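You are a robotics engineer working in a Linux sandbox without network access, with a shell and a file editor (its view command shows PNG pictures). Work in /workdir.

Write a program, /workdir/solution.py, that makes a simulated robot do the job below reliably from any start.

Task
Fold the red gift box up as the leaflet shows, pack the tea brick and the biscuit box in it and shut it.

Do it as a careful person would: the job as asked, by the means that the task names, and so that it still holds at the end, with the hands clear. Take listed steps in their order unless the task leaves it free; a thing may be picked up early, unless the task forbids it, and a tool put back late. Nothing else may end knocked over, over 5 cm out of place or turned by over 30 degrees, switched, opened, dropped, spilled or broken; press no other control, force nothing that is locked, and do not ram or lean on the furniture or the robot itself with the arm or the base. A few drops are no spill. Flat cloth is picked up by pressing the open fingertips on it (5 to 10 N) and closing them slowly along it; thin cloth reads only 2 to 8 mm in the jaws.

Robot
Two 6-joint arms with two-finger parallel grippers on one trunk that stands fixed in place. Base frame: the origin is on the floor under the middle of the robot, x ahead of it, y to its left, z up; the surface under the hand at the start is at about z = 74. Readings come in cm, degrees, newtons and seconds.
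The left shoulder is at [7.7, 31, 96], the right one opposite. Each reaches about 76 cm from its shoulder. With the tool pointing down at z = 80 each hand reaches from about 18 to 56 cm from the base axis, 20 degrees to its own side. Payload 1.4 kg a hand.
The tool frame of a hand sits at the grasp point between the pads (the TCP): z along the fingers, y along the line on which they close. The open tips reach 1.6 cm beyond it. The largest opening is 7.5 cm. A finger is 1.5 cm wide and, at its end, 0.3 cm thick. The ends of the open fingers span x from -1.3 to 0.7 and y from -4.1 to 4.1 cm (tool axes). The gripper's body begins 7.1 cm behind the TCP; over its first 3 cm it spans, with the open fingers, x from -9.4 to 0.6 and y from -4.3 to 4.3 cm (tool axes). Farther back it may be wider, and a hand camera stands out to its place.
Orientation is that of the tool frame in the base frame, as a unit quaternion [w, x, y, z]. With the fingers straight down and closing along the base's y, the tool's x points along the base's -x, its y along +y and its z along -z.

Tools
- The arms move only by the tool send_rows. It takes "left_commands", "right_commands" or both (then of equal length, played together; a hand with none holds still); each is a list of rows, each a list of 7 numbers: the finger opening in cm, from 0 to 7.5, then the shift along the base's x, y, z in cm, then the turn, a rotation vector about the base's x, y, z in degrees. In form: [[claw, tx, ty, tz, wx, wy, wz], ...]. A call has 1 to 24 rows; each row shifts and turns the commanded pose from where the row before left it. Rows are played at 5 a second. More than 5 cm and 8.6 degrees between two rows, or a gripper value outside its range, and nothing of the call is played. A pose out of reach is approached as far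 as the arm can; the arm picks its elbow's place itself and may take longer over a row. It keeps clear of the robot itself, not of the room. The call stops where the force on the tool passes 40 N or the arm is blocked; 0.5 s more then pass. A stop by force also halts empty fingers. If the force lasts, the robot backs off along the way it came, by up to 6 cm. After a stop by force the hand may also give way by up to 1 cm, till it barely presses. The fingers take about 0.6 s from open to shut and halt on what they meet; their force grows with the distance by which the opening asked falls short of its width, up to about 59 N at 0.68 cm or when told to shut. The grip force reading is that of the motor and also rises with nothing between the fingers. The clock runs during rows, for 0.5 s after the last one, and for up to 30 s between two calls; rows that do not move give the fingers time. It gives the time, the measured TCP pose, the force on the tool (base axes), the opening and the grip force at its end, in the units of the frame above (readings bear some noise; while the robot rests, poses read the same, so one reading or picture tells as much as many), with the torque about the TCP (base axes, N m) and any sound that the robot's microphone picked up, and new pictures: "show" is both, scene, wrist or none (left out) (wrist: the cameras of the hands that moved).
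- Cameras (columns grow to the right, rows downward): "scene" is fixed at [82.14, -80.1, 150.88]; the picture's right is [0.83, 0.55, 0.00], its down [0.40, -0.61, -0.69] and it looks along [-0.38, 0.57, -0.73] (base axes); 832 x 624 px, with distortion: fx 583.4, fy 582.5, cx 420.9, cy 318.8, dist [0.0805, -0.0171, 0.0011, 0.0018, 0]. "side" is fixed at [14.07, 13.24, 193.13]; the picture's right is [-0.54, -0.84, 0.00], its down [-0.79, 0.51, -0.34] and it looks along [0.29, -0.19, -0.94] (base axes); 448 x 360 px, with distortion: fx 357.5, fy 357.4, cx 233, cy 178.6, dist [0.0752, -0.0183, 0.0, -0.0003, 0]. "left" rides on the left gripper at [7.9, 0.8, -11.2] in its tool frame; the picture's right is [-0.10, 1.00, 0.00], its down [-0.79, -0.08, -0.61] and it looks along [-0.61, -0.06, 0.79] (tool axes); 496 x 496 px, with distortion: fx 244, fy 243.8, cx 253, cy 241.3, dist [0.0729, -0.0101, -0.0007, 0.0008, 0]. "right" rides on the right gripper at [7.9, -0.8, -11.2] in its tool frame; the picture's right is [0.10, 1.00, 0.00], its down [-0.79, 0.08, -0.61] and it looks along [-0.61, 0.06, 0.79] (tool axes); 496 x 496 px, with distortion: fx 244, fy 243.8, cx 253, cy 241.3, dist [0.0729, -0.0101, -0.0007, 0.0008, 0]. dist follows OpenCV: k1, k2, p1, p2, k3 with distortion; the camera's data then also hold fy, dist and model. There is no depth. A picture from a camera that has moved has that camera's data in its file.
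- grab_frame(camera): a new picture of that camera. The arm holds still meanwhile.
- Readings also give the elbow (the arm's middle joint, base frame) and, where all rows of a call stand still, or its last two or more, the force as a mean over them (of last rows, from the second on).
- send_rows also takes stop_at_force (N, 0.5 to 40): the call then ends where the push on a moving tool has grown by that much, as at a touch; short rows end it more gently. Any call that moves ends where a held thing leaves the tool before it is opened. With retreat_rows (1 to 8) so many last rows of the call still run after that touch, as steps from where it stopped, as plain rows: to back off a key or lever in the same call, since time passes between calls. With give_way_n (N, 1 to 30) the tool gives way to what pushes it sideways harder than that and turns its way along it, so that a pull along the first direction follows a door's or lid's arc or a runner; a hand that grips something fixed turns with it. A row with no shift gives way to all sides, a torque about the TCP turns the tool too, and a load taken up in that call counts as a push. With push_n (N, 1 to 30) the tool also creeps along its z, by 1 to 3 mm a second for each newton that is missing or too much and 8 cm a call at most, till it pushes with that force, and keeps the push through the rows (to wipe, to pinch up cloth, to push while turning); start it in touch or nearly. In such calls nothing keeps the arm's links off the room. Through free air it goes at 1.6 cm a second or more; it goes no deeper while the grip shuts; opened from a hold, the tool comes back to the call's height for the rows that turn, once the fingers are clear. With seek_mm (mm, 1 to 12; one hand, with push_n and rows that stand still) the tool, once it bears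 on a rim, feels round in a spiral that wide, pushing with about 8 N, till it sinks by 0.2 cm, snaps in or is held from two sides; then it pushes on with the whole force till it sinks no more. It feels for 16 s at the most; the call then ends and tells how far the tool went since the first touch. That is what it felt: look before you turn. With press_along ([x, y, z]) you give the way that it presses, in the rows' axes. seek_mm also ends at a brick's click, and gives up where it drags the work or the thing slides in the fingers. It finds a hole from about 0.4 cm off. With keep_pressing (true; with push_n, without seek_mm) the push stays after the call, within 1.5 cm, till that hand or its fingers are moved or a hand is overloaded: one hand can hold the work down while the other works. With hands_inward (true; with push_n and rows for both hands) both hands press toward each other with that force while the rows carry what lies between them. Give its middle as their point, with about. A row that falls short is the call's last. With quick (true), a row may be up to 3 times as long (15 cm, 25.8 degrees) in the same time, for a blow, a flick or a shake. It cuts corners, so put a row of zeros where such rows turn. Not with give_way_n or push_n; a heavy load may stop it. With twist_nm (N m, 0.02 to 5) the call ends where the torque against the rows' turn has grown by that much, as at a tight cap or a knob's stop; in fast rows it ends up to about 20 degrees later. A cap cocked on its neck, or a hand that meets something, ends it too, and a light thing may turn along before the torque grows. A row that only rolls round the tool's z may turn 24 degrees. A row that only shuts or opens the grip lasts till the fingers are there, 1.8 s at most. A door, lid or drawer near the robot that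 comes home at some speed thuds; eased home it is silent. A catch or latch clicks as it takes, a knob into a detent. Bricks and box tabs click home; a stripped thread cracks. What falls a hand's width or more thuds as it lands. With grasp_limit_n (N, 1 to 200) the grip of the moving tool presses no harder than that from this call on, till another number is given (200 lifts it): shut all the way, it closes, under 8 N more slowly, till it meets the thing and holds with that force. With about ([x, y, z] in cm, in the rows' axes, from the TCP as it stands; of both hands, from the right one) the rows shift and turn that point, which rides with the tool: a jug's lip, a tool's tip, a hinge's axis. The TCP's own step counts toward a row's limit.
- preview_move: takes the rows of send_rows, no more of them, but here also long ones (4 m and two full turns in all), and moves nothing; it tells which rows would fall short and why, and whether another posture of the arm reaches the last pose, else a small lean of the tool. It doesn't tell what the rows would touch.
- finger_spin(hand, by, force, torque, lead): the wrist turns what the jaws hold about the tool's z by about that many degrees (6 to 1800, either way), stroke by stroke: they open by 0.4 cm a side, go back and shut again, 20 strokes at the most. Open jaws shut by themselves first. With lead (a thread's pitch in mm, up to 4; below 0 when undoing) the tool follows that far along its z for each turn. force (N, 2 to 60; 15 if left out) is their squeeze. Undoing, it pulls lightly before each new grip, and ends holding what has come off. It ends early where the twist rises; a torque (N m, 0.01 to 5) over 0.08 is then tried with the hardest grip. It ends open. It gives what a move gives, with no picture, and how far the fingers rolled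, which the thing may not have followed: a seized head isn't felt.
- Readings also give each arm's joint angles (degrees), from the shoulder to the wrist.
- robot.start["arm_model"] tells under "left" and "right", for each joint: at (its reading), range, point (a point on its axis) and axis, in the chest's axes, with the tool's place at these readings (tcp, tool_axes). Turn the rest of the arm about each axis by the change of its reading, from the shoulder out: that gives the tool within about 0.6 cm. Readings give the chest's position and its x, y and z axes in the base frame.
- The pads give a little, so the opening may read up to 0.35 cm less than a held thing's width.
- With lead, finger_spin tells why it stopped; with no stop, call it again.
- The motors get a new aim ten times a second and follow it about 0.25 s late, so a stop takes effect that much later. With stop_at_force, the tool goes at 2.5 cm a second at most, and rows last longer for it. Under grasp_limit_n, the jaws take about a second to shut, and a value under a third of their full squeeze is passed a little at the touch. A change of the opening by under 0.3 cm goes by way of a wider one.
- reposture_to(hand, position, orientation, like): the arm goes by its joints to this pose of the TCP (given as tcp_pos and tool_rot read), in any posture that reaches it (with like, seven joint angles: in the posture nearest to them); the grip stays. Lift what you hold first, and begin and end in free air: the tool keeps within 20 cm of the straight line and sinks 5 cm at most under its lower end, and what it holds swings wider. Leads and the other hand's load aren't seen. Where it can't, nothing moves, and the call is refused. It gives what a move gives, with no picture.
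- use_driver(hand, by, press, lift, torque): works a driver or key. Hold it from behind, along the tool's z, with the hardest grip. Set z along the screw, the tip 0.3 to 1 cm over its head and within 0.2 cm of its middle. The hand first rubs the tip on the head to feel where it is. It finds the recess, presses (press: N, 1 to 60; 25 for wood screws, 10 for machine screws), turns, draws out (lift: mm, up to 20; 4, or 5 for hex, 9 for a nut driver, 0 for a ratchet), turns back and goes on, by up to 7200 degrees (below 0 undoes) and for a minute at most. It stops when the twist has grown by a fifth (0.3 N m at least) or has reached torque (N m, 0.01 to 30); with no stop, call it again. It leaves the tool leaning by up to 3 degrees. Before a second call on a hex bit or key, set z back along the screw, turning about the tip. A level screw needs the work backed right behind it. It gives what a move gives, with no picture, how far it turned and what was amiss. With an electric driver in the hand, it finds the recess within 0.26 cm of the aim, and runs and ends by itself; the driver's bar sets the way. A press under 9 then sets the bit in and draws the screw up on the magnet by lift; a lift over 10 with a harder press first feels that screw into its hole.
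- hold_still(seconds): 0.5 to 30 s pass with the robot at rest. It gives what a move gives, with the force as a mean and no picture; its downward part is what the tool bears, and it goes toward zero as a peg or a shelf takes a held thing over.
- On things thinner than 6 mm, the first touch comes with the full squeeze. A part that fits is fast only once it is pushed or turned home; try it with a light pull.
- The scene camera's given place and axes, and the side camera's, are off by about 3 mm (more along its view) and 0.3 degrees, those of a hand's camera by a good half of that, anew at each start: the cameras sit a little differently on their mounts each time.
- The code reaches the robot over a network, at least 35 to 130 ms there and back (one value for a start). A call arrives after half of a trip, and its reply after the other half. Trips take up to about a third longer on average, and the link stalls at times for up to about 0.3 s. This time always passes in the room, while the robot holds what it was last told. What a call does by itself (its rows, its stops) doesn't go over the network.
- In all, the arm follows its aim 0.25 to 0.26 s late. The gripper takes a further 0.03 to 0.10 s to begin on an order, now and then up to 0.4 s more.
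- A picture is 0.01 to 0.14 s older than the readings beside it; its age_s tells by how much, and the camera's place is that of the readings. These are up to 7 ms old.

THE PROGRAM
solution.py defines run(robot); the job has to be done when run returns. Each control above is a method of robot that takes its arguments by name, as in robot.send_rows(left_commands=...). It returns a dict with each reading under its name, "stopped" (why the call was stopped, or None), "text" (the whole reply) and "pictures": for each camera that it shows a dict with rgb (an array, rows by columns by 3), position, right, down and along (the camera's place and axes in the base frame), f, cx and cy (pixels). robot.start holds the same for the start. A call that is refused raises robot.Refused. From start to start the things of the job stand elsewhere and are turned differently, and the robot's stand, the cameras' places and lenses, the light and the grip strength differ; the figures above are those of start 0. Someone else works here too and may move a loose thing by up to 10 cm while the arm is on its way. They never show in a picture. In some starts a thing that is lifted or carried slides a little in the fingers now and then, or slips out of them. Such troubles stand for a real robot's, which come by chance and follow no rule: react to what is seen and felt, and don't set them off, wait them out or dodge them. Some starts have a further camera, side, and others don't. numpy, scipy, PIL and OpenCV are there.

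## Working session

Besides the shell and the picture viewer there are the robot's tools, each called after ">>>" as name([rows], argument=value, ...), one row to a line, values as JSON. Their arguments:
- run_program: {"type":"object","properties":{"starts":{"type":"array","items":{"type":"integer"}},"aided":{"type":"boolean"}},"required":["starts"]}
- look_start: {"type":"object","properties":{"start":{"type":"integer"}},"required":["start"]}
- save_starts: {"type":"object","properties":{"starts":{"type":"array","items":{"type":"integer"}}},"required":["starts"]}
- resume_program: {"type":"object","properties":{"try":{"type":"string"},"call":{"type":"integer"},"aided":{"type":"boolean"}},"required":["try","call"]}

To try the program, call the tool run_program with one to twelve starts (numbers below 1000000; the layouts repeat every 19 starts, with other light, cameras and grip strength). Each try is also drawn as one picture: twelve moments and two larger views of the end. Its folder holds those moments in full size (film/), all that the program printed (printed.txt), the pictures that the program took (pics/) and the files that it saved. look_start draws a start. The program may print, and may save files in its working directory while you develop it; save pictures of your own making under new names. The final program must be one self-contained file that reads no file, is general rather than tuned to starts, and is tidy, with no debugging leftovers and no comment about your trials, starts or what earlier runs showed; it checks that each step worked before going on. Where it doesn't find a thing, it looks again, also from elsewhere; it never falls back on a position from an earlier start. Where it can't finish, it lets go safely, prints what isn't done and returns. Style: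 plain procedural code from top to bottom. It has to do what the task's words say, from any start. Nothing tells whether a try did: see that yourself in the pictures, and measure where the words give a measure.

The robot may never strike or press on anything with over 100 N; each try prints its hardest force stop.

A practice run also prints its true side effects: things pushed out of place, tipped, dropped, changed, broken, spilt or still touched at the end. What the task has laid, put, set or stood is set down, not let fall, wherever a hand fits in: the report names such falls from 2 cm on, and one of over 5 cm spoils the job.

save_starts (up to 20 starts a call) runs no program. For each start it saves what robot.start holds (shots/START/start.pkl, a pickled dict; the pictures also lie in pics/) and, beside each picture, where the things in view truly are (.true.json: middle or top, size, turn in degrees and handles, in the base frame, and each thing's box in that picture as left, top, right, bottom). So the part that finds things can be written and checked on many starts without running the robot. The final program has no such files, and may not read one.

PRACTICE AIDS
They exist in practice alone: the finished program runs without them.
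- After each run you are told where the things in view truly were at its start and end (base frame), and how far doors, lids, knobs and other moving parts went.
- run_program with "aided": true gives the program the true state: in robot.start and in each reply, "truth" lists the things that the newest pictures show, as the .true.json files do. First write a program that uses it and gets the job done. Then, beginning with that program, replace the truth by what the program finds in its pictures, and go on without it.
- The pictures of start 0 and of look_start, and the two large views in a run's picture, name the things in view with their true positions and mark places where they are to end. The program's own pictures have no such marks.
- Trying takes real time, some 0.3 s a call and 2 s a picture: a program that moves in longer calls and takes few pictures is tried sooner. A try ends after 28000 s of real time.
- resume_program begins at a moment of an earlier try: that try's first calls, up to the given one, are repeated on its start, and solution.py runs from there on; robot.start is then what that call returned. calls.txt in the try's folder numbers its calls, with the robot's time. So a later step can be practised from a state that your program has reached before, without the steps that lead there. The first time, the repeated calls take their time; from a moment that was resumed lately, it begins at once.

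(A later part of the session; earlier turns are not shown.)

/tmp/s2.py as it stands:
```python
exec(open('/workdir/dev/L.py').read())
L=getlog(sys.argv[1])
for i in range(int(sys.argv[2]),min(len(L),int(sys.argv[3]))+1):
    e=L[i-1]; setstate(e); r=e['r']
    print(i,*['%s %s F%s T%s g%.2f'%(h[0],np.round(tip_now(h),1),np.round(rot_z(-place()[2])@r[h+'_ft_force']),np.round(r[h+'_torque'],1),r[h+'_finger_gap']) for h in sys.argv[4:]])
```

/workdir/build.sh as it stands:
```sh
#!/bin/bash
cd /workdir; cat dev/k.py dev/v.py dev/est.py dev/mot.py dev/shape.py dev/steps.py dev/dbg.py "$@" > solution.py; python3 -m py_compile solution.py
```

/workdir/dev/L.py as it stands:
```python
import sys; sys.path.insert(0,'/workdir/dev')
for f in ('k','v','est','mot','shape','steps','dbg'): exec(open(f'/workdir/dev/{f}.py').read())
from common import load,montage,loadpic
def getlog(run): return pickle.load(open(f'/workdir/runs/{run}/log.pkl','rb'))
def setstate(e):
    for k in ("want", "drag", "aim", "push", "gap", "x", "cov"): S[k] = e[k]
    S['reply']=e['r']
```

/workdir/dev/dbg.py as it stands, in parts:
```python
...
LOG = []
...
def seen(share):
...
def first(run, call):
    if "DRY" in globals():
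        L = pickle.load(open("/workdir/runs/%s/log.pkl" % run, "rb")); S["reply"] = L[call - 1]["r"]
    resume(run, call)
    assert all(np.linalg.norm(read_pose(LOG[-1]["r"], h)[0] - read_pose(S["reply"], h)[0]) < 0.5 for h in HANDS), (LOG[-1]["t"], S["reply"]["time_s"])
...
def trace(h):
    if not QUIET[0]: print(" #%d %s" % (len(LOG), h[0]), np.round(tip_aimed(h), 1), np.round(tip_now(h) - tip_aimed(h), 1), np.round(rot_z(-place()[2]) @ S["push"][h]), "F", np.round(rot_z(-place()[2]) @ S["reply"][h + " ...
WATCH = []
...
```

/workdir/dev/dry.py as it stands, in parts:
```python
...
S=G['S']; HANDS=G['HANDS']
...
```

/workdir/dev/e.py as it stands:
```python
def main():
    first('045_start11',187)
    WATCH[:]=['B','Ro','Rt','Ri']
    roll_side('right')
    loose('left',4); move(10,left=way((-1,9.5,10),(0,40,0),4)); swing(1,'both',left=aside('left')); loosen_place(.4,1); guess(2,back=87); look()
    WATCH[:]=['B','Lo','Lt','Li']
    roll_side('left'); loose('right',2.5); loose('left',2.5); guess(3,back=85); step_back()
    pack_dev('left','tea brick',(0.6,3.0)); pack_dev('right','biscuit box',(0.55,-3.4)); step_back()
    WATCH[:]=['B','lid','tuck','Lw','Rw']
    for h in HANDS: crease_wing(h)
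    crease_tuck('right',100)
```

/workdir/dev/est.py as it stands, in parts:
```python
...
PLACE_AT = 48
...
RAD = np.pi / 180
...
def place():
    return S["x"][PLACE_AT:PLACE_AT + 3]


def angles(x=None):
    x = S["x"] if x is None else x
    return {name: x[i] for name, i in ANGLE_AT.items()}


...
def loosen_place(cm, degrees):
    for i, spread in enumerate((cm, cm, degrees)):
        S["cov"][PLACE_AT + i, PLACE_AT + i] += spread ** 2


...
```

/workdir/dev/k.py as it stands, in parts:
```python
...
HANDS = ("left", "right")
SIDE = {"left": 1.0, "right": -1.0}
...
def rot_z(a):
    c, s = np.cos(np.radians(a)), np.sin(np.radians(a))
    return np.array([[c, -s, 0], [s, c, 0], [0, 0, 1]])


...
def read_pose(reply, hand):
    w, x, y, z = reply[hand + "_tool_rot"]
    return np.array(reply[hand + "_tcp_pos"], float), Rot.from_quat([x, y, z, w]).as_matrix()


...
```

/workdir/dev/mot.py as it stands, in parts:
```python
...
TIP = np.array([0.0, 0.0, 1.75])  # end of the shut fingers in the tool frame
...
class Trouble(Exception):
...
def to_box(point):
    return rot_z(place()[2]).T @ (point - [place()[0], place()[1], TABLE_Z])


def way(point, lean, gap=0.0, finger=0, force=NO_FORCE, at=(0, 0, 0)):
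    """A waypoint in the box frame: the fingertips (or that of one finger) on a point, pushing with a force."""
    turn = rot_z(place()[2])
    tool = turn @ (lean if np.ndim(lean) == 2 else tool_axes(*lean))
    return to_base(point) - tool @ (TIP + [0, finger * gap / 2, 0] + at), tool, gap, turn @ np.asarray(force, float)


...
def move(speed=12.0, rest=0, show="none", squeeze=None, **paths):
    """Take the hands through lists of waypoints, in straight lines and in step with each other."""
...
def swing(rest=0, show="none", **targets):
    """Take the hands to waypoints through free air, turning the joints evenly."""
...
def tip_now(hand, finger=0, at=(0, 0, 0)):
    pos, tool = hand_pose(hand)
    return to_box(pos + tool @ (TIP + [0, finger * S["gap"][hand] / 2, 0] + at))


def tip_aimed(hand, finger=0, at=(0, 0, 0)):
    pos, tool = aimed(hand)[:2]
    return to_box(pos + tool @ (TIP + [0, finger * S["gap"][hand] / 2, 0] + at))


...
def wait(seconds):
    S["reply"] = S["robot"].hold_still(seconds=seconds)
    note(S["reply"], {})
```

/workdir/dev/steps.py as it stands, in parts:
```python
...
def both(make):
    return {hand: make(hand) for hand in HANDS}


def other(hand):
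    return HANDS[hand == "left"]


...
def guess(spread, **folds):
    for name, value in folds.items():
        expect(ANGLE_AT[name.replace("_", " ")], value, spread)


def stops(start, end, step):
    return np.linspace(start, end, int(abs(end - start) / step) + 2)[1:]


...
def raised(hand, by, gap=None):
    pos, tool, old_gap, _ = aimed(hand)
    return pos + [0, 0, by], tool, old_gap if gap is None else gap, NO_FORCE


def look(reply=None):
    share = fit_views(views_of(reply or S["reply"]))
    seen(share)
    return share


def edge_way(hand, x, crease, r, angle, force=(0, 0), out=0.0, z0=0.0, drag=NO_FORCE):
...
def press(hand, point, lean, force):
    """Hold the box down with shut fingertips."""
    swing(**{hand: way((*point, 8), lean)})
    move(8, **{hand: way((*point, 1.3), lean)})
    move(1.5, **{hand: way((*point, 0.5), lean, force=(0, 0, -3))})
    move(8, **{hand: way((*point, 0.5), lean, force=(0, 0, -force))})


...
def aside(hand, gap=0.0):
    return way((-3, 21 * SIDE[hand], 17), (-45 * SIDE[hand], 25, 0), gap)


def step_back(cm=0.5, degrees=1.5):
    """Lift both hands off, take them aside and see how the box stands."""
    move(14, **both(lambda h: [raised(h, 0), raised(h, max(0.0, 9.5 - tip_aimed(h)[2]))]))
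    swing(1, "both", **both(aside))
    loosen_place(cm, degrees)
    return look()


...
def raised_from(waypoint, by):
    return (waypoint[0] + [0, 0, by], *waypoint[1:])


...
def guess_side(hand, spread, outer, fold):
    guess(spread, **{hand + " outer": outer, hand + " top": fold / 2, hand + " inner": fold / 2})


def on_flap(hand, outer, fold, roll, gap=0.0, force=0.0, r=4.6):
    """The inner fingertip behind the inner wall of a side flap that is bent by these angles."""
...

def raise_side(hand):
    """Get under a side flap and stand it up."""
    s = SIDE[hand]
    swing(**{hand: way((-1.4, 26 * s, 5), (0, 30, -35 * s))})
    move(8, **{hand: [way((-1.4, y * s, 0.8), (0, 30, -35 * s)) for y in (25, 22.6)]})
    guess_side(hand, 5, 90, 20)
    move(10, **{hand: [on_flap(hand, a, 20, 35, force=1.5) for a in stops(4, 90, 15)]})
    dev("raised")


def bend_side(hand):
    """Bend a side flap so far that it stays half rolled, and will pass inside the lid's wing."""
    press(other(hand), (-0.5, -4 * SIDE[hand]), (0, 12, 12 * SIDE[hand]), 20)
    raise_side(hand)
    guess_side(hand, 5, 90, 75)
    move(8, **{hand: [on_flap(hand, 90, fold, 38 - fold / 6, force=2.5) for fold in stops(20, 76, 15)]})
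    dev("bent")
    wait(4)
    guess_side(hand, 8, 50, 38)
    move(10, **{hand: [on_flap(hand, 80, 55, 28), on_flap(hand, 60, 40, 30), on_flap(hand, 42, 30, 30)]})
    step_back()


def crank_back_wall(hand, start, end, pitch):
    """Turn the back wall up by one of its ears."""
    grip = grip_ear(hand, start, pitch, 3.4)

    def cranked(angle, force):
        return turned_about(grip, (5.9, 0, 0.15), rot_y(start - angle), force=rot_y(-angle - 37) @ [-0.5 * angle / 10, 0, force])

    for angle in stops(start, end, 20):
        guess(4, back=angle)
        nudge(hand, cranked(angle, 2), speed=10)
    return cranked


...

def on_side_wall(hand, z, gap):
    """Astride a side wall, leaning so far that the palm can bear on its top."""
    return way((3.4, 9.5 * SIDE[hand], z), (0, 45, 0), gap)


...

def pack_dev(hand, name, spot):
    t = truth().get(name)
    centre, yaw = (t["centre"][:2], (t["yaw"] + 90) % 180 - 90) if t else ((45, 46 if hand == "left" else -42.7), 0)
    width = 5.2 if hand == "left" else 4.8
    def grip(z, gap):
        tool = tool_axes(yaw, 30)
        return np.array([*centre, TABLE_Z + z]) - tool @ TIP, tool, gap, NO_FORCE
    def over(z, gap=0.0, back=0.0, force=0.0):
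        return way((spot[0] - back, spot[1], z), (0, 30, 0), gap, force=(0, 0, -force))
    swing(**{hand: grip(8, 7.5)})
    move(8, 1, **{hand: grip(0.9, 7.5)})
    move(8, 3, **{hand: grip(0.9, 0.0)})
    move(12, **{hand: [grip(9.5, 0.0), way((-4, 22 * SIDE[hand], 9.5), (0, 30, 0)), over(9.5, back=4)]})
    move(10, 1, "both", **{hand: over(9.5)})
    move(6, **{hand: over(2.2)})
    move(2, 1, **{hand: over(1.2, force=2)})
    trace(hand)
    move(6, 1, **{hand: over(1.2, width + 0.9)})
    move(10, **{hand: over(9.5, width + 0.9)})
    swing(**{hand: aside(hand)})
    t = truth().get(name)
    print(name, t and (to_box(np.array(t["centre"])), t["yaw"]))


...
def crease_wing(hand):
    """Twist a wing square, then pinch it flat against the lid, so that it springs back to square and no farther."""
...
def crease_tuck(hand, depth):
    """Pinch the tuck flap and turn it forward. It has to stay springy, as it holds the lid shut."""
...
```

>>> resume_program(try="045_start11", call=187, aided=true)

```text
start 11: the program ran to its end; ended at 606 s after 115 calls; force stops 0; side effects: gift box left side is still touched; picture: runs/047_start11/film.png
truly, at the start (base frame, cm): red gift box middle [37.1, 5.5, 74.1], turned -77.0 degrees; tea brick middle [39.8, 43.6, 75.0], turned 19.0 degrees; red gift box inside top [37.5, 5.6, 74.3], turned -77.0 degrees; biscuit box middle [48.0, -23.2, 74.9], turned -136.0 degrees; red gift box left inner wall middle [32.4, 25.1, 74.1], turned to 0.0 degrees (shut 90.0, open 0.0); red gift box left wall top middle [33.2, 21.7, 74.1], turned to 0.0 degrees (shut 90.0, open 0.0); red gift box right inner wall middle [41.7, -14.2, 74.1], turned to 0.0 degrees (shut 90.0, open 0.0); red gift box left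 outer wall middle [34.1, 18.2, 74.1], turned to -0.0 degrees (shut 90.0, open 0.0); red gift box left front ear middle [25.5, 15.2, 74.1], turned to -0.0 degrees (shut 90.0, open 0.0); red gift box right wall top middle [40.9, -10.8, 74.1], turned to 0.0 degrees (shut 90.0, open 0.0); red gift box right front ear middle [31.1, -8.4, 74.1], turned to -0.0 degrees (shut 90.0, open 0.0); red gift box left back ear middle [43.1, 19.4, 74.1], turned to 0.0 degrees (shut 90.0, open 0.0)
truly, at the end (base frame, cm): red gift box middle [30.2, 16.5, 74.5], turned -4.0 degrees; tea brick middle [38.2, 28.3, 75.0], turned -2.0 degrees; red gift box inside top [30.2, 16.9, 74.7], turned -4.0 degrees; biscuit box middle [40.4, 6.1, 74.9], turned -177.0 degrees; red gift box tuck flap middle [31.7, 40.5, 84.4], turned to 0.6 degrees (shut 90.0, open 0.0); red gift box lid middle [31.2, 32.9, 80.2], turned to -2.3 degrees (shut 90.0, open 0.0); red gift box right lid wing middle [42.3, 32.3, 80.3], turned to 1.1 degrees (shut 90.0, open 0.0); red gift box right back ear middle [40.3, 23.1, 78.0], turned to 85.4 degrees (shut 90.0, open 0.0); red gift box back wall middle [30.7, 25.1, 75.8], turned to 34.7 degrees (shut 90.0, open 0.0); red gift box right inner wall middle [41.7, 16.3, 81.9], turned to 70.1 degrees (shut 90.0, open 0.0); red gift box left lid wing middle [20.1, 33.7, 80.2], turned to 0.1 degrees (shut 90.0, open 0.0); red gift box left back ear middle [21.3, 24.2, 78.0], turned to 92.3 degrees (shut 90.0, open 0.0); red gift box right wall top middle [44.3, 16.0, 79.9], turned to 28.1 degrees (shut 90.0, open 0.0); red gift box right outer wall middle [42.1, 15.9, 77.0], turned to 49.8 degrees (shut 90.0, open 0.0); red gift box left inner wall middle [19.5, 17.6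, 81.7], turned to 58.9 degrees (shut 90.0, open 0.0); red gift box right front ear middle [39.5, 12.7, 78.0], turned to 89.5 degrees (shut 90.0, open 0.0)
truly, parts that move: red gift box left inner wall turns from 90 (shut) to 0 (open) degrees: 0 at the start, 0 to 107.7 on the way, 58.9 at the end; red gift box left wall top turns from 90 (shut) to 0 (open) degrees: 0 at the start, 0 to 99.1 on the way, 42.4 at the end; red gift box right inner wall turns from 90 (shut) to 0 (open) degrees: 0 at the start, 0 to 136.3 on the way, 70.1 at the end; red gift box left outer wall turns from 90 (shut) to 0 (open) degrees: -0 at the start, -0 to 90.4 on the way, 52.9 at the end; red gift box left front ear turns from 90 (shut) to 0 (open) degrees: -0 at the start, -0 to 91.2 on the way, 89.6 at the end; red gift box right wall top turns from 90 (shut) to 0 (open) degrees: 0 at the start, 0 to 61.8 on the way, 28.1 at the end; red gift box right front ear turns from 90 (shut) to 0 (open) degrees: -0 at the start, -0 to 91.9 on the way, 89.5 at the end; red gift box left back ear turns from 90 (shut) to 0 (open) degrees: 0 at the start, 0 to 92.4 on the way, 92.3 at the end
4 B=89
 #222 l [3.4 9.5 0.9] [-0.2 -0.9  0.9] [0. 0. 0.] F [-9.  1. 17.] g2.17 Li=83 Lo=89 Lt=84 B=89
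 #223 l [3.4 9.5 0.6] [-0.2 -0.9  1.2] [0. 0. 0.] F [-10.   3.  22.] g2.17 Li=83 Lo=89 Lt=84 B=89
 #224 l [3.4 9.5 0.7] [-0.1 -0.4  1.2] [0. 0. 0.] F [-6.  1. 14.] g0.85 Lo=90 Li=108 Lt=72 B=88
   ! heard click, click
#229 look 0.03 [39.5  9.7  2.6] ([27.2, -6.5], 47.0, 22) F 90/86 B 84/83 LFe 87/90 LBe 94/87 Lo 90/? Lt 90/? Li 90/? RFe 91/90 RBe 95/90 Ro 90/90 Rt 90/57 Ri 90/122
   ! the left forearm leant on something, up to 14 N 
   ! the left forearm leant on something, up to 6 N 
 #236 l [0.6 3.  1.2] [-0.5  0.7 -0.4] [ 0.  0. -2.] F [-0.  2.  4.] g5.13 B=83
tea brick (array([0.74, 3.79, 1.  ]), 3.0)
 #247 r [ 0.6 -3.4  1.2] [-0.3 -0.2 -0.4] [ 0.  0. -2.] F [-1. -0.  4.] g4.59 B=44
biscuit box (array([ 0.6 , -3.61,  0.9 ]), -177.0)
#252 look 0.01 [39.8  9.7  2.6] ([31.3, 17.1], 93.0, 0) F 90/? B 84/45 LFe 87/? LBe 94/92 Lo 90/? Lt 90/? Li 90/59 RFe 91/90 RBe 95/85 Ro 90/50 Rt 90/28 Ri 90/70
 #260 l [ 4.3  7.9 13.2] [-0.2  0.1 -0.3] [0. 0. 0.] F [ 1. -0. -0.] g0.00 Rw=1 B=45
 #262 l [ 8.7 12.9 12.8] [-0.1  0.  -0.4] [0. 0. 0.] F [ 6.  2. -1.] g7.51 Rw=1 B=44
 #263 l [ 6.6  7.4 13. ] [ 0.1 -0.8  0.2] [ 1. -3. -0.] F [2. 2. 0.] g7.51 Rw=1 B=44
 #265 l [ 6.9  5.6 12.9] [-0.2 -0.1  0. ] [0. 0. 0.] F [-3. -0. -0.] g0.00 Rw=1 B=44
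#269 look 0.00 [40.  10.2  2. ] ([30.8, 16.5], 88.0, 11) F 90/? B 84/44 LFe 87/? LBe 94/92 Lo 90/? Lt 90/? Li 90/59 Lw 90/0 RFe 91/90 RBe 95/85 Ro 90/50 Rt 90/28 Ri 90/70
 #277 r [ 4.3 -7.9 13.2] [-0.   0.2 -0.2] [0. 0. 0.] F [-3. -5. -1.] g0.02 B=30 lid=-4
 #279 r [  8.8 -12.9  12.7] [ 0.1  0.2 -0.2] [0. 0. 0.] F [-3. -1.  1.] g7.46 B=29 lid=-4
 #280 r [ 6.6 -7.4 13. ] [0.4 1.1 0.5] [ 1.  3. -0.] F [-4. -2.  1.] g7.46 B=29 lid=-4
 #282 r [ 6.9 -5.6 12.9] [ 0.1  0.3 -0.2] [0. 0. 0.] F [-2. -1. -0.] g0.00 B=29 lid=-4
#286 look 0.01 [40.  10.3  2.9] ([30.3, 16.4], 86.0, 5) F 90/? B 84/35 LFe 87/? LBe 94/92 Lo 90/? Lt 90/? Li 90/59 Lw 90/0 RFe 91/90 RBe 95/85 Ro 90/50 Rt 90/28 Ri 90/70 Rw 90/1
 #294 r [ 7.3 -3.  20.3] [ 0.1  0.2 -0.4] [0. 0. 0.] F [ 5.  2. -1.] g0.00 B=30 lid=-3
 #295 r [ 6.9 -3.  19.3] [ 0.2  0.2 -0.1] [0. 0. 0.] F [-0. -0.  1.] g0.00 B=30 lid=-3
 #296 r [ 7.1 -3.  17.9] [-0.   0.1 -0.3] [0. 0. 0.] F [-0. -0.  2.] g0.00 B=30 lid=-3
#302 look 0.01 [39.9 10.4  3.7] ([30.2, 16.5], 86.0, 4) F 90/? B 84/35 tuck 52/1 LFe 87/? LBe 94/92 Lo 90/? Lt 90/? Li 90/59 Lw 90/0 RFe 91/90 RBe 95/85 Ro 90/50 Rt 90/28 Ri 90/70 Rw 90/1
```

```bash
cd /workdir && head -28 runs/047_start11/printed.txt | cut -c1-170; python3 /tmp/s2.py 047_start11 224 229 left right
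```

```text
 #190 r [-0.9 -8.3  6.2] [-0.1 -0.5 -0.6] [ 0.  0. -2.] F [ 1. -1.  3.] g7.48 Rt=23 Ri=75 Ro=90 B=89
 #197 r [ 3.2 -8.7  2.3] [-0.5 -0.1 -0.2] [0. 0. 0.] F [-1.  1.  1.] g2.25 Ri=130 Ro=90 Rt=35 B=89
 #198 r [ 3.4 -9.5  2.1] [-0.4  0.4 -0. ] [0. 0. 0.] F [-3.  1.  1.] g1.60 Ro=90 Ri=128 Rt=43 B=89
 #199 r [ 3.4 -9.5  1.5] [-0.5  0.3  0.4] [0. 0. 0.] F [-4. -3.  5.] g1.36 Ro=90 Ri=126 Rt=48 B=89
 #200 r [ 3.4 -9.5  1.2] [-0.4  0.1  0.6] [0. 0. 0.] F [-6. -4.  8.] g1.15 Ro=90 Ri=124 Rt=53 B=89
 #201 r [ 3.4 -9.5  0.9] [-0.4  0.1  0.9] [0. 0. 0.] F [-3.  0.  5.] g0.99 Ro=90 Ri=122 Rt=56 B=89
 #202 r [ 3.5 -9.6  0.6] [-0.3  0.   1.1] [0. 0. 0.] F [-3. -2.  9.] g0.91 Ro=90 Ri=120 Rt=60 B=89
 #203 r [ 3.4 -9.6  0.3] [-0.3 -0.   1.4] [0. 0. 0.] F [-4. -4. 12.] g0.91 Ro=90 Ri=119 Rt=60 B=89
 #204 r [ 3.4 -9.5 -0. ] [-0.3 -0.   1.7] [0. 0. 0.] F [-4. -4. 14.] g0.91 Ro=90 Ri=119 Rt=60 B=89
 #205 r [ 3.4 -9.5  0.1] [-0.3 -0.   1.6] [0. 0. 0.] F [-2. -2. 10.] g0.88 Ro=90 Ri=119 Rt=61 B=89
#208 look 0.55 [38.6 11.   2.2] ([38.7, 10.9], 2.0, 0) F 90/88 B 89/89 LFe 87/? LBe 94/? Lt 15/4 Li 3/12 RFe 91/90 RBe 95/90 Ro 91/90 Rt 90/61 Ri 90/119
   raised Li=20 Lt=11 Lo=86 B=89 
 #212 l [-1.1  8.1  6.2] [-0.2  0.1 -0.3] [ 0. -0. -2.] F [1. 0. 3.] g7.48 Lt=57 Li=36 Lo=90
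 #218 l [3.3 8.9 2.3] [-0.7 -0.3 -0. ] [-0. -0.  0.] F [-4. -0.  6.] g2.34 Li=79 Lo=90 Lt=86 B=89
 #219 l [3.4 9.5 2.1] [-0.6 -0.8  0. ] [0. 0. 0.] F [-5. -1.  8.] g2.16 Li=82 Lo=89 Lt=84 B=89
 #220 l [3.4 9.5 1.5] [-0.4 -0.9  0.5] [0. 0. 0.] F [-7. -0. 12.] g2.16 Li=83 Lo=89 Lt=84 B=89
 #221 l [3.4 9.5 1.2] [-0.3 -0.9  0.6] [0. 0. 0.] F [-8. -0. 13.] g2.17 Li=83 Lo=89 Lt=84 B=89
 #222 l [3.4 9.5 0.9] [-0.2 -0.9  0.9] [0. 0. 0.] F [-9.  1. 17.] g2.17 Li=83 Lo=89 Lt=84 B=89
 #223 l [3.4 9.5 0.6] [-0.2 -0.9  1.2] [0. 0. 0.] F [-10.   3.  22.] g2.17 Li=83 Lo=89 Lt=84 B=89
 #224 l [3.4 9.5 0.7] [-0.1 -0.4  1.2] [0. 0. 0.] F [-6.  1. 14.] g0.85 Lo=90 Li=108 Lt=72 B=88
   ! heard click, click
#229 look 0.03 [39.5  9.7  2.6] ([27.2, -6.5], 47.0, 22) F 90/86 B 84/83 LFe 87/90 LBe 94/87 Lo 90/? Lt 90/? Li 90/? RFe 91/90 RBe 95/90 Ro 90/90 Rt 90/57 Ri 90/122
   ! the left forearm leant on something, up to 14 N 
   ! the left forearm leant on something, up to 6 N 
 #236 l [0.6 3.  1.2] [-0.5  0.7 -0.4] [ 0.  0. -2.] F [-0.  2.  4.] g5.13 B=83
tea brick (array([0.74, 3.79, 1.  ]), 3.0)
 #247 r [ 0.6 -3.4  1.2] [-0.3 -0.2 -0.4] [ 0.  0. -2.] F [-1. -0.  4.] g4.59 B=44
biscuit box (array([ 0.6 , -3.61,  0.9 ]), -177.0)
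224 l [3.3 9.1 1.9] F[-6.  1. 14.] T[ 0.1  0.8 -0.2] g0.85 r [  2.7 -10.    1.9] F[-1. -2.  9.] T[0.1 0.9 0. ] g0.82
225 l [3.4 9.6 1.9] F[-4.  1. 14.] T[ 0.   1.  -0.2] g0.85 r [ 2.8 -8.9  2. ] F[-1. -1.  5.] T[-0.   0.2  0. ] g2.47
226 l [3.7 9.6 2. ] F[-3.  1.  6.] T[0.1 0.3 0. ] g2.45 r [ 2.9 -8.8  2. ] F[-1. -2.  6.] T[0.  0.3 0. ] g2.47
227 l [3.2 9.7 9.5] F[-1. -1. -2.] T[-0. -0.  0.] g2.45 r [ 2.1 -9.4  9.2] F[-2. -1. -2.] T[ 0. -0.  0.] g2.47
228 l [ 1.4 14.8 13. ] F[ 0. -0. -0.] T[ 0. -0. -0.] g0.00 r [  0.7 -15.7  13. ] F[-1. -1. -1.] T[-0.  0.  0.] g0.79
229 l [-3.9 21.8 17. ] F[-1. -1. -2.] T[ 0. -0.  0.] g0.00 r [ -4.  -19.9  16.7] F[ 1.  1. -0.] T[-0.  -0.1 -0.1] g0.79
```

```bash
cd /workdir
python3 - <<'E'
p='/workdir/dev/steps.py'; t=open(p).read()
def sub(name_from,name_to,new):
    global t
    a=t.index('def '+name_from+'('); b=t.index('def '+name_to+'(')
    t=t[:a]+new.strip('\n')+'\n\n\n'+t[b:]
sub('raise_side','crank_back_wall','''
def raise_side(hand):
    """Get under a side flap, stand it up and start its fold. A push low on the inner wall breaks the lower crease first."""
    s = SIDE[hand]
    swing(**{hand: way((-1.4, 26 * s, 5), (0, 30, -35 * s))})
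    move(8, **{hand: [way((-1.4, y * s, 0.8), (0, 30, -35 * s)) for y in (25, 22.6)]})
    guess_side(hand, 5, 90, 20)
    move(10, **{hand: [on_flap(hand, a, 20, 35, force=1.0, r=np.interp(a, (50, 90), (4.6, 2.3))) for a in stops(4, 90, 15)]})
    trace(hand)
    for fold, force in ((30, 4), (42, 6.5), (55, 6)):
        move(4, **{hand: on_flap(hand, 90, fold, 35, force=force, r=2.3)})
        trace(hand)


def bend_side(hand):
    """Bend a side flap so far that it stays half rolled, and will pass inside the lid's wing."""
    press(other(hand), (-0.5, -4 * SIDE[hand]), (0, 12, 12 * SIDE[hand]), 24)
    raise_side(hand)
    guess_side(hand, 5, 90, 75)
    move(8, **{hand: on_flap(hand, 90, 76, 26, force=3.0, r=3.8)})
    trace(hand)
    wait(4)
    guess_side(hand, 8, 50, 38)
    move(10, **{hand: [on_flap(hand, 80, 55, 28), on_flap(hand, 60, 40, 30), on_flap(hand, 42, 30, 30)]})
    step_back()
''')
sub('on_side_wall','pack_dev','''
def on_side_wall(hand, z, gap, force=0.0):
    return way((-0.4, 9.5 * SIDE[hand], z), (0, 30, 0), gap, force=(0, 0, -force))


def roll_side(hand):
    """Straddle a side flap, shut the fingers on it and press its tabs into the floor."""
    a = angles()
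    outer, fold = a[hand + " outer"], a[hand + " top"] + a[hand + " inner"]
    if outer < 20:
        raise_side(hand)
        start = [on_flap(hand, 90, 72, 28, 3.0, 3.0, 3.6)]
    else:
        swing(**{hand: raised_from(on_flap(hand, outer - 12, fold - 10, 25, 7.5), 4)})
        start = [on_flap(hand, outer - 12, fold - 10, 25, 7.5), on_flap(hand, 90, 40, 25, 7.5, 1), on_flap(hand, 90, 70, 25, 7.5, 2)]
    guess_side(hand, 4, 90, 90)
    move(8, **{hand: start + [on_flap(hand, 90, 90, 25, 7.5, 2)]})
    trace(hand)
    for fold, roll in ((98, 18), (110, 10), (125, 4), (140, 0), (155, -1), (168, -1), (178, 0)):
        guess_side(hand, 4, 90, fold)
        move(6, **{hand: straddle(hand, fold, roll)})
    move(6, 3, **{hand: on_side_wall(hand, 2.2, 0.0, 3)})
    trace(hand)
    guess_side(hand, 2, 90, 180)
    S["x"][PLACE_AT:PLACE_AT + 2] += rot_z(place()[2])[:2, 1] * (tip_now(hand) - tip_aimed(hand))[1]
    S["clicks"] = 0
    move(10, **{hand: [on_side_wall(hand, 2.2, 3.0), on_side_wall(hand, 8.3, 3.0), on_side_wall(hand, 8.0, 0.0)]})
    move(2, 1, **{hand: on_side_wall(hand, 7.1, 0.0, 4)})
    move(2, 1, **{hand: on_side_wall(hand, 7.1, 0.0, 10)})
    trace(hand)
    move(10, **{hand: on_side_wall(hand, 8.5, 0.0)})
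    if not S["clicks"] and "DRY" not in globals():
        raise Trouble("the %s wall's tabs did not click" % hand)


def hold_side_wall(hand):
    move(10, **{hand: [on_side_wall(hand, 8.5, 3.0), on_side_wall(hand, 3.0, 3.0)]})
    move(10, 3, **{hand: on_side_wall(hand, 3.0, 0.0)})
    move(10, **{hand: on_side_wall(hand, 3.0, 0.0, 14)})


def loose(hand, gap=4.5):
    """Stop pushing, and open the fingers where they are."""
    move(10, 1, **{hand: [raised(hand, 0), raised(hand, 0, gap)]})


def straddle(hand, fold, roll):
    """The inner fingertip on the inner wall, and the outer finger's pad against the upright outer wall."""
    s = SIDE[hand]
    pos, tool = on_flap(hand, 90, fold, roll)[:2]
    tip = to_box(pos + tool @ TIP)
    across, up = 9.95 - s * tip[1], 6.6 - tip[2]
    gap = across / np.cos(roll * RAD) if roll > 0 else across * np.cos(roll * RAD) - up * np.sin(roll * RAD)
    force = (0, -s * np.interp(fold, (90, 110, 150, 180), (1, 2, 1, 0)), np.interp(fold, (90, 150, 180), (-2, -2.5, -2)))
    return way(tip, (0, 30, -s * roll), gap, -int(s), force)
''')
t=t.replace('''    seen(share)
    return share''','''    seen(share)
    if share < 0.2:
        raise Trouble("the box is not where it should be")
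    return share''')
t=t.replace('''swing(1, "both", **both(aside))''','''swing(1, "both", **both(lambda h: aside(h, S["gap"][h])))''')
open(p,'w').write(t)
open('/workdir/dev/e.py','w').write('''def main():
    first('045_start11',168)
    WATCH[:]=['F','RFe','Ro','Rt','Ri']
    bend_side('right')
    b=angles()['back']
    c=crank_back_wall('left',b,89,b-42)
    move(8,1,'both',left=c(89,2)); loosen_place(.7,2); look()
    roll_side('right'); hold_side_wall('right')
    loose('left',4); move(10,left=way((-1,9.5,10),(0,40,0),4)); swing(1,'both',left=aside('left')); loosen_place(.4,1); guess(2,back=87); look()
    WATCH[:]=['B','Lo','Lt','Li']
    roll_side('left'); loose('right'); guess(3,back=85); step_back()
    pack_dev('left','tea brick',(0.6,3.0)); pack_dev('right','biscuit box',(0.55,-3.4)); step_back()
    WATCH[:]=['B','lid','tuck','Lw','Rw']
    for h in HANDS: crease_wing(h)
    crease_tuck('right',100)
''')
E
./build.sh dev/e.py && python3 dev/dry.py 11
```

```text
dry calls 136 time 603
```

>>> resume_program(try="045_start11", call=168, aided=true)

```text
start 11: the program ran to its end; ended at 444 s after 55 calls; force stops 1, the hardest at 44 N; side effects: gift box right side is still touched; gift box right inner is still touched; gift box left inner is still touched; picture: runs/048_start11/film.png
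truly, at the start (base frame, cm): red gift box middle [37.1, 5.5, 74.1], turned -77.0 degrees; tea brick middle [39.8, 43.6, 75.0], turned 19.0 degrees; red gift box inside top [37.5, 5.6, 74.3], turned -77.0 degrees; biscuit box middle [48.0, -23.2, 74.9], turned -136.0 degrees; red gift box left inner wall middle [32.4, 25.1, 74.1], turned to 0.0 degrees (shut 90.0, open 0.0); red gift box left wall top middle [33.2, 21.7, 74.1], turned to 0.0 degrees (shut 90.0, open 0.0); red gift box right inner wall middle [41.7, -14.2, 74.1], turned to 0.0 degrees (shut 90.0, open 0.0); red gift box left outer wall middle [34.1, 18.2, 74.1], turned to -0.0 degrees (shut 90.0, open 0.0); red gift box left front ear middle [25.5, 15.2, 74.1], turned to -0.0 degrees (shut 90.0, open 0.0); red gift box right wall top middle [40.9, -10.8, 74.1], turned to 0.0 degrees (shut 90.0, open 0.0); red gift box right front ear middle [31.1, -8.4, 74.1], turned to -0.0 degrees (shut 90.0, open 0.0); red gift box left back ear middle [43.1, 19.4, 74.1], turned to 0.0 degrees (shut 90.0, open 0.0)
truly, at the end (base frame, cm): red gift box middle [38.7, 11.3, 74.2], turned -92.0 degrees; tea brick middle [44.9, 45.8, 75.0], turned 0.0 degrees; red gift box inside top [39.1, 11.3, 74.3], turned -92.0 degrees; biscuit box middle [45.0, -42.6, 74.9], turned -180.0 degrees; red gift box right inner wall middle [38.4, 2.1, 77.6], turned to 99.3 degrees (shut 90.0, open 0.0); red gift box right outer wall middle [38.4, 1.5, 77.4], turned to 89.8 degrees (shut 90.0, open 0.0); red gift box right front ear middle [35.0, 1.9, 77.4], turned to 89.5 degrees (shut 90.0, open 0.0); red gift box left inner wall middle [38.9, 19.0, 80.5], turned to 22.2 degrees (shut 90.0, open 0.0); red gift box right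 wall top middle [38.4, 1.8, 80.7], turned to 81.1 degrees (shut 90.0, open 0.0); red gift box left wall top middle [39.0, 22.5, 80.6], turned to 85.4 degrees (shut 90.0, open 0.0); red gift box right back ear middle [41.7, 1.7, 77.3], turned to 89.6 degrees (shut 90.0, open 0.0); red gift box left back ear middle [42.3, 20.6, 77.3], turned to 92.7 degrees (shut 90.0, open 0.0); red gift box left outer wall middle [39.0, 22.0, 77.3], turned to 75.2 degrees (shut 90.0, open 0.0); red gift box left lid wing middle [45.1, 22.2, 86.5], turned to 0.4 degrees (shut 90.0, open 0.0); red gift box left front ear middle [35.5, 20.8, 77.4], turned to 92.2 degrees (shut 90.0, open 0.0); red gift box lid middle [44.8, 11.1, 86.4], turned to -0.1 degrees (shut 90.0, open 0.0)
truly, parts that move: red gift box left inner wall turns from 90 (shut) to 0 (open) degrees: 0 at the start, 0 to 29.6 on the way, 22.2 at the end; red gift box left wall top turns from 90 (shut) to 0 (open) degrees: 0 at the start, 0 to 87.1 on the way, 85.4 at the end; red gift box right inner wall turns from 90 (shut) to 0 (open) degrees: 0 at the start, 0 to 109.4 on the way, 99.3 at the end; red gift box left outer wall turns from 90 (shut) to 0 (open) degrees: -0 at the start, -0.1 to 90.4 on the way, 75.2 at the end; red gift box left front ear turns from 90 (shut) to 0 (open) degrees: -0 at the start, -28.4 to 153.7 on the way, 92.2 at the end; red gift box right wall top turns from 90 (shut) to 0 (open) degrees: 0 at the start, 0 to 99.3 on the way, 81.1 at the end; red gift box right front ear turns from 90 (shut) to 0 (open) degrees: -0 at the start, -28.4 to 153.4 on the way, 89.5 at the end; red gift box left back ear turns from 90 (shut) to 0 (open) degrees: 0 at the start, 0 to 172 on the way, 92.7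 at the end
 #175 r [-1.5 -9.3  9.6] [0.3 0.2 0.2] [-0.  1. -0.] F [-2. -4.  2.] g0.03 Ri=20 Rt=11 F=88 Ro=87 RFe=91
 #176 r [-1.5 -8.9  9.5] [0.1 0.6 0.1] [ 0.  3. -2.] F [-1. -4.  2.] g0.03 Ri=22 Rt=13 F=88 RFe=91 Ro=90
 #177 r [-1.5 -8.3  9.3] [ 0.1  0.6 -0.1] [-0.  5. -4.] F [ 1. -4.  4.] g0.03 Ri=29 Rt=19 F=88 RFe=91 Ro=90
 #178 r [-1.5 -7.9  8.9] [ 0.1  0.4 -0.1] [-0.  3. -5.] F [-2. -5.  5.] g0.03 Ri=31 Rt=27 F=88 RFe=91 Ro=90
 #179 r [-1.2 -5.8  8.5] [-0.2 -1.3 -0.1] [ 0.  1. -3.] F [-4. -7.  8.] g0.03 Ri=37 Rt=29 F=88 RFe=113 Ro=91
#183 look 0.77 [38.5 11.  -0.3] ([38.6, 11.0], 0.0, 0) F 90/? B 46/? LFe 88/91 LBe 94/91 Lt 15/4 Li 3/12 RFe 91/92 RBe 95/93 Ro 50/50 Rt 16/16 Ri 20/19
 #187 l [5.1 9.3 4.5] [-0.4  0.  -0.4] [-2. -0. -3.] F [ 4. -1.  2.] g0.19 Ri=18 F=88 Rt=16 Ro=50
 #188 l [4.1 9.3 4.2] [-0.3  0.1 -0.3] [-0.  0. -3.] F [ 3. -0.  3.] g0.19 Ri=18 F=88 Rt=16
 #189 l [3.1 9.3 3.6] [-0.2  0.1 -0.4] [ 1.  0. -3.] F [0. 0. 5.] g0.19 Ri=18 F=88 Rt=16
#190 look 0.48 [38.2 10.9 -0.5] ([38.2, 10.9], -1.0, 0) F 90/88 B 89/89 LFe 88/91 LBe 94/91 Lt 15/4 Li 3/12 RFe 91/? RBe 95/? Ro 50/? Rt 16/16 Ri 20/18
 #192 r [-0.9 -8.3  6.2] [-0.2 -0.6 -0.6] [ 0.  0. -2.] F [-1. -4.  2.] g7.50 Rt=60 Ro=90 RFe=92 Ri=36
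 #200 r [-0.4 -9.5  2.2] [0.  0.5 0.3] [ 0.  0. -3.] F [0. 2. 5.] g0.88 Ri=109 Ro=90 RFe=90 Rt=71 F=87
   ! heard click, click
 #203 r [-0.4 -9.5  7.1] [-0.3 -0.1 -0.3] [  0.   0. -10.] F [ 0. -1. 14.] g0.00 Rt=81 Ri=99 Ro=90 RFe=90
#210 look 0.58 [38.2 11.2 -0.9] ([38.3, 11.2], -1.0, 0) F 90/87 B 89/90 LFe 88/91 LBe 94/? Lt 15/? Li 3/12 RFe 91/90 RBe 95/90 Ro 91/90 Rt 90/81 Ri 90/99
 #213 l [-1.5  9.3  9.6] [ 0.1 -0.2 -0.1] [ 0. -1. -0.] F [0. 2. 3.] g0.01 Li=20 Lt=11 Lo=89
 #214 l [-1.5  8.8  9.5] [ 0.  -0.4 -0.2] [ 0. -3. -2.] F [2. 4. 3.] g0.01 Li=25 Lt=17 Lo=90
 #215 l [-1.5  8.3  9.3] [-0.  -0.4 -0.4] [ 0. -5. -4.] F [2. 3. 3.] g0.01 Li=30 Lt=27 Lo=90
 #216 l [-1.5  7.9  8.9] [-0.  -0.2 -0.5] [-0. -3. -5.] F [1. 3. 6.] g0.01 Li=30 Lt=40 Lo=90
 #217 l [-1.1  8.1  6.2] [ 2.8 -1.3  2.4] [ 0. -0. -2.] F [-2. -0. 11.] g7.45 Li=21 Lt=87 Lo=74
TROUBLE stopped in row 1 (left hand): the force on the tool passed its limit at 44 N (the readings are from after the stop); the commanded pose is now the measured one
```

```bash
cd /workdir && python3 - <<'E'
p='/workdir/dev/steps.py'; t=open(p).read()
t=t.replace("def raise_side(hand):","def raise_side(hand, gap):")
t=t.replace('''    trace(hand)
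    for fold, force in ((30, 4), (42, 6.5), (55, 6)):
        move(4, **{hand: on_flap(hand, 90, fold, 35, force=force, r=2.3)})
        trace(hand)
''','''    move(8, 1, **{hand: on_flap(hand, 90, 22, 30, gap, 1.5, 2.3)})
    move(4, 1, **{hand: [on_flap(hand, 90, fold, 30, gap, force, 2.3) for fold, force in ((30, 4), (42, 6.5), (55, 6.5))]})
    trace(hand)
''')
t=t.replace("    raise_side(hand)\n    guess_side(hand, 5, 90, 75)\n    move(8, **{hand: on_flap(hand, 90, 76, 26, force=3.0, r=3.8)})\n    trace(hand)\n    wait(4)","    raise_side(hand, 0.0)\n    guess_side(hand, 5, 90, 65)\n    move(8, **{hand: on_flap(hand, 90, 66, 28, force=3.5, r=3.5)})\n    trace(hand)\n    wait(3)")
t=t.replace("        raise_side(hand)\n        start = [on_flap(hand, 90, 72, 28, 3.0, 3.0, 3.6)]","        raise_side(hand, 7.5)\n        start = [on_flap(hand, 90, 72, 27, 7.5, 3.5, 3.6)]")
open(p,'w').write(t)
t=open('/workdir/dev/e.py').read()
a=t.index("    WATCH[:]=['F','RFe'"); b=t.index("    WATCH[:]=['B','Lo'")
t=(t[:a]+t[b:]).replace("'045_start11',168","'048_start11',210")
open('/workdir/dev/e.py','w').write(t)
E
./build.sh dev/e.py && python3 dev/dry.py 11
```

```text
dry calls 94 time 604
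```

>>> resume_program(try="048_start11", call=210, aided=true)

```text
start 11: the program crashed; ended at 428 s after 0 calls; force stops 0; side effects: gift box right inner is still touched; picture: runs/049_start11/film.png
truly, at the start (base frame, cm): red gift box middle [37.1, 5.5, 74.1], turned -77.0 degrees; tea brick middle [39.8, 43.6, 75.0], turned 19.0 degrees; red gift box inside top [37.5, 5.6, 74.3], turned -77.0 degrees; biscuit box middle [48.0, -23.2, 74.9], turned -136.0 degrees; red gift box left inner wall middle [32.4, 25.1, 74.1], turned to 0.0 degrees (shut 90.0, open 0.0); red gift box left wall top middle [33.2, 21.7, 74.1], turned to 0.0 degrees (shut 90.0, open 0.0); red gift box right inner wall middle [41.7, -14.2, 74.1], turned to 0.0 degrees (shut 90.0, open 0.0); red gift box left outer wall middle [34.1, 18.2, 74.1], turned to -0.0 degrees (shut 90.0, open 0.0); red gift box left front ear middle [25.5, 15.2, 74.1], turned to -0.0 degrees (shut 90.0, open 0.0); red gift box right wall top middle [40.9, -10.8, 74.1], turned to 0.0 degrees (shut 90.0, open 0.0); red gift box right front ear middle [31.1, -8.4, 74.1], turned to -0.0 degrees (shut 90.0, open 0.0); red gift box left back ear middle [43.1, 19.4, 74.1], turned to 0.0 degrees (shut 90.0, open 0.0)
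truly, at the end (base frame, cm): red gift box middle [38.5, 11.3, 74.1], turned -90.0 degrees; tea brick middle [44.9, 45.8, 75.0], turned 0.0 degrees; red gift box inside top [38.9, 11.3, 74.3], turned -90.0 degrees; biscuit box middle [45.0, -42.6, 74.9], turned -180.0 degrees; red gift box right inner wall middle [38.5, 0.2, 80.2], turned to 71.8 degrees (shut 90.0, open 0.0); red gift box right front ear middle [34.8, 3.0, 77.4], turned to 117.6 degrees (shut 90.0, open 0.0); red gift box right back ear middle [42.2, 3.2, 77.3], turned to 121.7 degrees (shut 90.0, open 0.0); red gift box right wall top middle [38.5, -3.0, 79.2], turned to 50.3 degrees (shut 90.0, open 0.0); red gift box right outer wall middle [38.5, -0.8, 76.5], turned to 46.2 degrees (shut 90.0, open 0.0); red gift box right lid wing middle [44.7, 0.2, 86.4], turned to 0.4 degrees (shut 90.0, open 0.0); red gift box front wall middle [32.4, 11.3, 77.4], turned to 87.0 degrees (shut 90.0, open 0.0); red gift box lid middle [44.6, 11.3, 86.4], turned to -0.2 degrees (shut 90.0, open 0.0); red gift box back wall middle [44.4, 11.3, 77.4], turned to 88.8 degrees (shut 90.0, open 0.0); red gift box left lid wing middle [44.6, 22.5, 86.5], turned to 0.4 degrees (shut 90.0, open 0.0); red gift box tuck flap middle [44.8, 11.3, 95.0], turned to 0.0 degrees (shut 90.0, open 0.0); red gift box left inner wall middle [38.4, 31.4, 75.1], turned to 11.5 degrees (shut 90.0, open 0.0)
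truly, parts that move: red gift box left inner wall turns from 90 (shut) to 0 (open) degrees: 0 at the start, 0 to 11.6 on the way, 11.5 at the end; red gift box left wall top turns from 90 (shut) to 0 (open) degrees: 0 at the start, 0 to 4.3 on the way, 4.3 at the end; red gift box right inner wall turns from 90 (shut) to 0 (open) degrees: 0 at the start, 0 to 110.7 on the way, 71.8 at the end; red gift box left outer wall turns from 90 (shut) to 0 (open) degrees: -0 at the start, -0 to 0.4 on the way, 0.3 at the end; red gift box left front ear turns from 90 (shut) to 0 (open) degrees: -0 at the start, -0 to 91.2 on the way, 91.1 at the end; red gift box right wall top turns from 90 (shut) to 0 (open) degrees: 0 at the start, 0 to 98.8 on the way, 50.3 at the end; red gift box right front ear turns from 90 (shut) to 0 (open) degrees: -0 at the start, -0 to 117.6 on the way, 117.6 at the end; red gift box left back ear turns from 90 (shut) to 0 (open) degrees: 0 at the start, 0 to 92.8 on the way, 91.4 at the end
Traceback (most recent call last):
  File "solution.py", line 1211, in run
    main()
    ~~~~^^
  File "solution.py", line 1259, in main
    first('048_start11',210)
    ~~~~~^^^^^^^^^^^^^^^^^^^
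  File "solution.py", line 1251, in first
    assert all(np.linalg.norm(read_pose(LOG[-1]["r"], h)[0] - read_pose(S["reply"], h)[0]) < 0.5 for h in HANDS), (LOG[-1]["t"], S["reply"]["time_s"])
           ~~~^^^^^^^^^^^^^^^^^^^^^^^^^^^^^^^^^^^^^^^^^^^^^^^^^^^^^^^^^^^^^^^^^^^^^^^^^^^^^^^^^^^^^^^^^^^^^^^^^^
AssertionError: (426.8, 427.5)
```

```bash
cd /workdir
python3 - <<'E'
p='/workdir/dev/steps.py'; t=open(p).read()
a=t.index('    for fold, roll in ((98, 18), (110, 10)'); b=t.index('def hold_side_wall')
t=t[:a]+'''    guess_side(hand, 4, 90, 145)
    move(6, **{hand: [straddle(hand, fold, roll) for fold, roll in ((98, 18), (110, 10), (125, 4), (142, 0))]})
    trace(hand)
    wait(7)
    guess_side(hand, 2, 90, 180)
    S["clicks"] = 0
    move(6, 2, **{hand: [straddle(hand, fold, -1) for fold in (155, 168, 178)] + [on_side_wall(hand, 2.2, 0.0)]})
    trace(hand)
    S["x"][PLACE_AT:PLACE_AT + 2] += rot_z(place()[2])[:2, 1] * (tip_now(hand) - tip_aimed(hand))[1]
    move(2, 2, squeeze=5, **{hand: on_side_wall(hand, 1.3, 0.0)})
    trace(hand)
    move(6, 1, squeeze=200, **{hand: [on_side_wall(hand, 1.3, 1.3), on_side_wall(hand, 1.3, 3.0)]})
    trace(hand)
    move(10, **{hand: [on_side_wall(hand, 8.3, 3.0), on_side_wall(hand, 8.0, 0.0)]})
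    move(2, 1, **{hand: on_side_wall(hand, 7.1, 0.0, 4)})
    move(2, 1, **{hand: on_side_wall(hand, 7.1, 0.0, 14)})
    trace(hand)
    move(10, **{hand: on_side_wall(hand, 8.5, 0.0)})
    if not S["clicks"] and "DRY" not in globals():
        raise Trouble("the %s wall's tabs did not click" % hand)


'''+t[b:]
open(p,'w').write(t)
t=open('/workdir/dev/e.py').read()
t=t.replace("    first('048_start11',210)\n","""    first('048_start11',190)
    WATCH[:]=['Ro','Rt','Ri']
    roll_side('right'); hold_side_wall('right')
    loose('left',4); move(10,left=way((-1,9.5,10),(0,40,0),4)); swing(1,'both',left=aside('left')); loosen_place(.4,1); guess(2,back=87); look()
""")
open('/workdir/dev/e.py','w').write(t)
p='/workdir/dev/dbg.py'; t=open(p).read()
t=t.replace('    assert all(np.linalg.norm(read_pose(LOG[-1]["r"], h)[0] - read_pose(S["reply"], h)[0]) < 0.5 for h in HANDS), (LOG[-1]["t"], S["reply"]["time_s"])','    if not all(np.linalg.norm(read_pose(LOG[-1]["r"], h)[0] - read_pose(S["reply"], h)[0]) < 0.5 for h in HANDS): print("DIVERGED", LOG[-1]["t"], S["reply"]["time_s"])')
open(p,'w').write(t)
E
./build.sh dev/e.py && python3 dev/dry.py 11
```

```text
dry calls 106 time 614
```

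>>> resume_program(try="048_start11", call=190, aided=true)

```text
start 11: the program ran to its end; ended at 422 s after 11 calls; force stops 0; side effects: gift box left back ear is still touched; picture: runs/050_start11/film.png
truly, at the start (base frame, cm): red gift box middle [37.1, 5.5, 74.1], turned -77.0 degrees; tea brick middle [39.8, 43.6, 75.0], turned 19.0 degrees; red gift box inside top [37.5, 5.6, 74.3], turned -77.0 degrees; biscuit box middle [48.0, -23.2, 74.9], turned -136.0 degrees; red gift box left inner wall middle [32.4, 25.1, 74.1], turned to 0.0 degrees (shut 90.0, open 0.0); red gift box left wall top middle [33.2, 21.7, 74.1], turned to 0.0 degrees (shut 90.0, open 0.0); red gift box right inner wall middle [41.7, -14.2, 74.1], turned to 0.0 degrees (shut 90.0, open 0.0); red gift box left outer wall middle [34.1, 18.2, 74.1], turned to -0.0 degrees (shut 90.0, open 0.0); red gift box left front ear middle [25.5, 15.2, 74.1], turned to -0.0 degrees (shut 90.0, open 0.0); red gift box right wall top middle [40.9, -10.8, 74.1], turned to 0.0 degrees (shut 90.0, open 0.0); red gift box right front ear middle [31.1, -8.4, 74.1], turned to -0.0 degrees (shut 90.0, open 0.0); red gift box left back ear middle [43.1, 19.4, 74.1], turned to 0.0 degrees (shut 90.0, open 0.0)
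truly, at the end (base frame, cm): red gift box middle [38.2, 11.2, 74.1], turned -91.0 degrees; tea brick middle [44.9, 45.8, 75.0], turned 0.0 degrees; red gift box inside top [38.6, 11.2, 74.3], turned -91.0 degrees; biscuit box middle [45.0, -42.6, 74.9], turned -180.0 degrees; red gift box left back ear middle [41.7, 20.6, 77.3], turned to 91.9 degrees (shut 90.0, open 0.0); red gift box right wall top middle [38.1, 1.7, 80.8], turned to 69.8 degrees (shut 90.0, open 0.0); red gift box left front ear middle [35.0, 20.7, 77.4], turned to 91.1 degrees (shut 90.0, open 0.0); red gift box right inner wall middle [38.1, 2.1, 77.7], turned to 108.2 degrees (shut 90.0, open 0.0); red gift box left outer wall middle [38.4, 24.3, 74.2], turned to 0.1 degrees (shut 90.0, open 0.0); red gift box right outer wall middle [38.1, 1.4, 77.4], turned to 89.8 degrees (shut 90.0, open 0.0); red gift box right front ear middle [34.7, 1.8, 77.4], turned to 89.5 degrees (shut 90.0, open 0.0); red gift box right lid wing middle [44.1, 0.0, 86.4], turned to 0.4 degrees (shut 90.0, open 0.0); red gift box left wall top middle [38.5, 27.9, 74.2], turned to 4.3 degrees (shut 90.0, open 0.0); red gift box left lid wing middle [44.5, 22.2, 86.5], turned to 0.4 degrees (shut 90.0, open 0.0); red gift box back wall middle [44.2, 11.1, 77.4], turned to 89.3 degrees (shut 90.0, open 0.0); red gift box left inner wall middle [38.6, 31.3, 75.1], turned to 11.5 degrees (shut 90.0, open 0.0)
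truly, parts that move: red gift box left inner wall turns from 90 (shut) to 0 (open) degrees: 0 at the start, 0 to 11.6 on the way, 11.5 at the end; red gift box left wall top turns from 90 (shut) to 0 (open) degrees: 0 at the start, 0 to 4.3 on the way, 4.3 at the end; red gift box right inner wall turns from 90 (shut) to 0 (open) degrees: 0 at the start, 0 to 110.7 on the way, 108.2 at the end; red gift box left outer wall turns from 90 (shut) to 0 (open) degrees: -0 at the start, -0 to 0.1 on the way, 0.1 at the end; red gift box left front ear turns from 90 (shut) to 0 (open) degrees: -0 at the start, -0 to 91.2 on the way, 91.1 at the end; red gift box right wall top turns from 90 (shut) to 0 (open) degrees: 0 at the start, 0 to 99.1 on the way, 69.8 at the end; red gift box right front ear turns from 90 (shut) to 0 (open) degrees: -0 at the start, -0 to 113.3 on the way, 89.5 at the end; red gift box left back ear turns from 90 (shut) to 0 (open) degrees: 0 at the start, 0 to 91.9 on the way, 91.9 at the end
 #192 r [-0.9 -8.3  6.2] [-0.2 -0.6 -0.7] [ 0.  0. -2.] F [-1. -2.  3.] g7.48 Rt=60 Ro=90 Ri=37
 #193 r [-0.4 -8.   3.5] [-0.1  0.2 -0. ] [ 0.  1. -2.] F [-2. -5.  4.] g3.92 Ri=39 Rt=99 Ro=90
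 #195 r [-0.6 -9.4  2.2] [0.2 0.2 0.9] [0. 0. 0.] F [0. 2. 4.] g0.89 Ri=111 Ro=90 Rt=69
 #196 r [-0.4 -9.5  1.3] [0.1 0.1 1.7] [0. 0. 0.] F [-6. -5. 10.] g0.89 Ri=110 Ro=90 Rt=70
 #197 r [-0.4 -9.5  1.3] [0.3 0.4 0.1] [0. 0. 0.] F [-1. -0.  1.] g2.97 Ro=90 Ri=108 Rt=70
 #200 r [-0.4 -9.5  7.1] [-0.5 -0.1 -0.4] [  0.   0. -14.] F [-2. -2. 19.] g0.00 Rt=70 Ri=108 Ro=90
TROUBLE the right wall's tabs did not click
```

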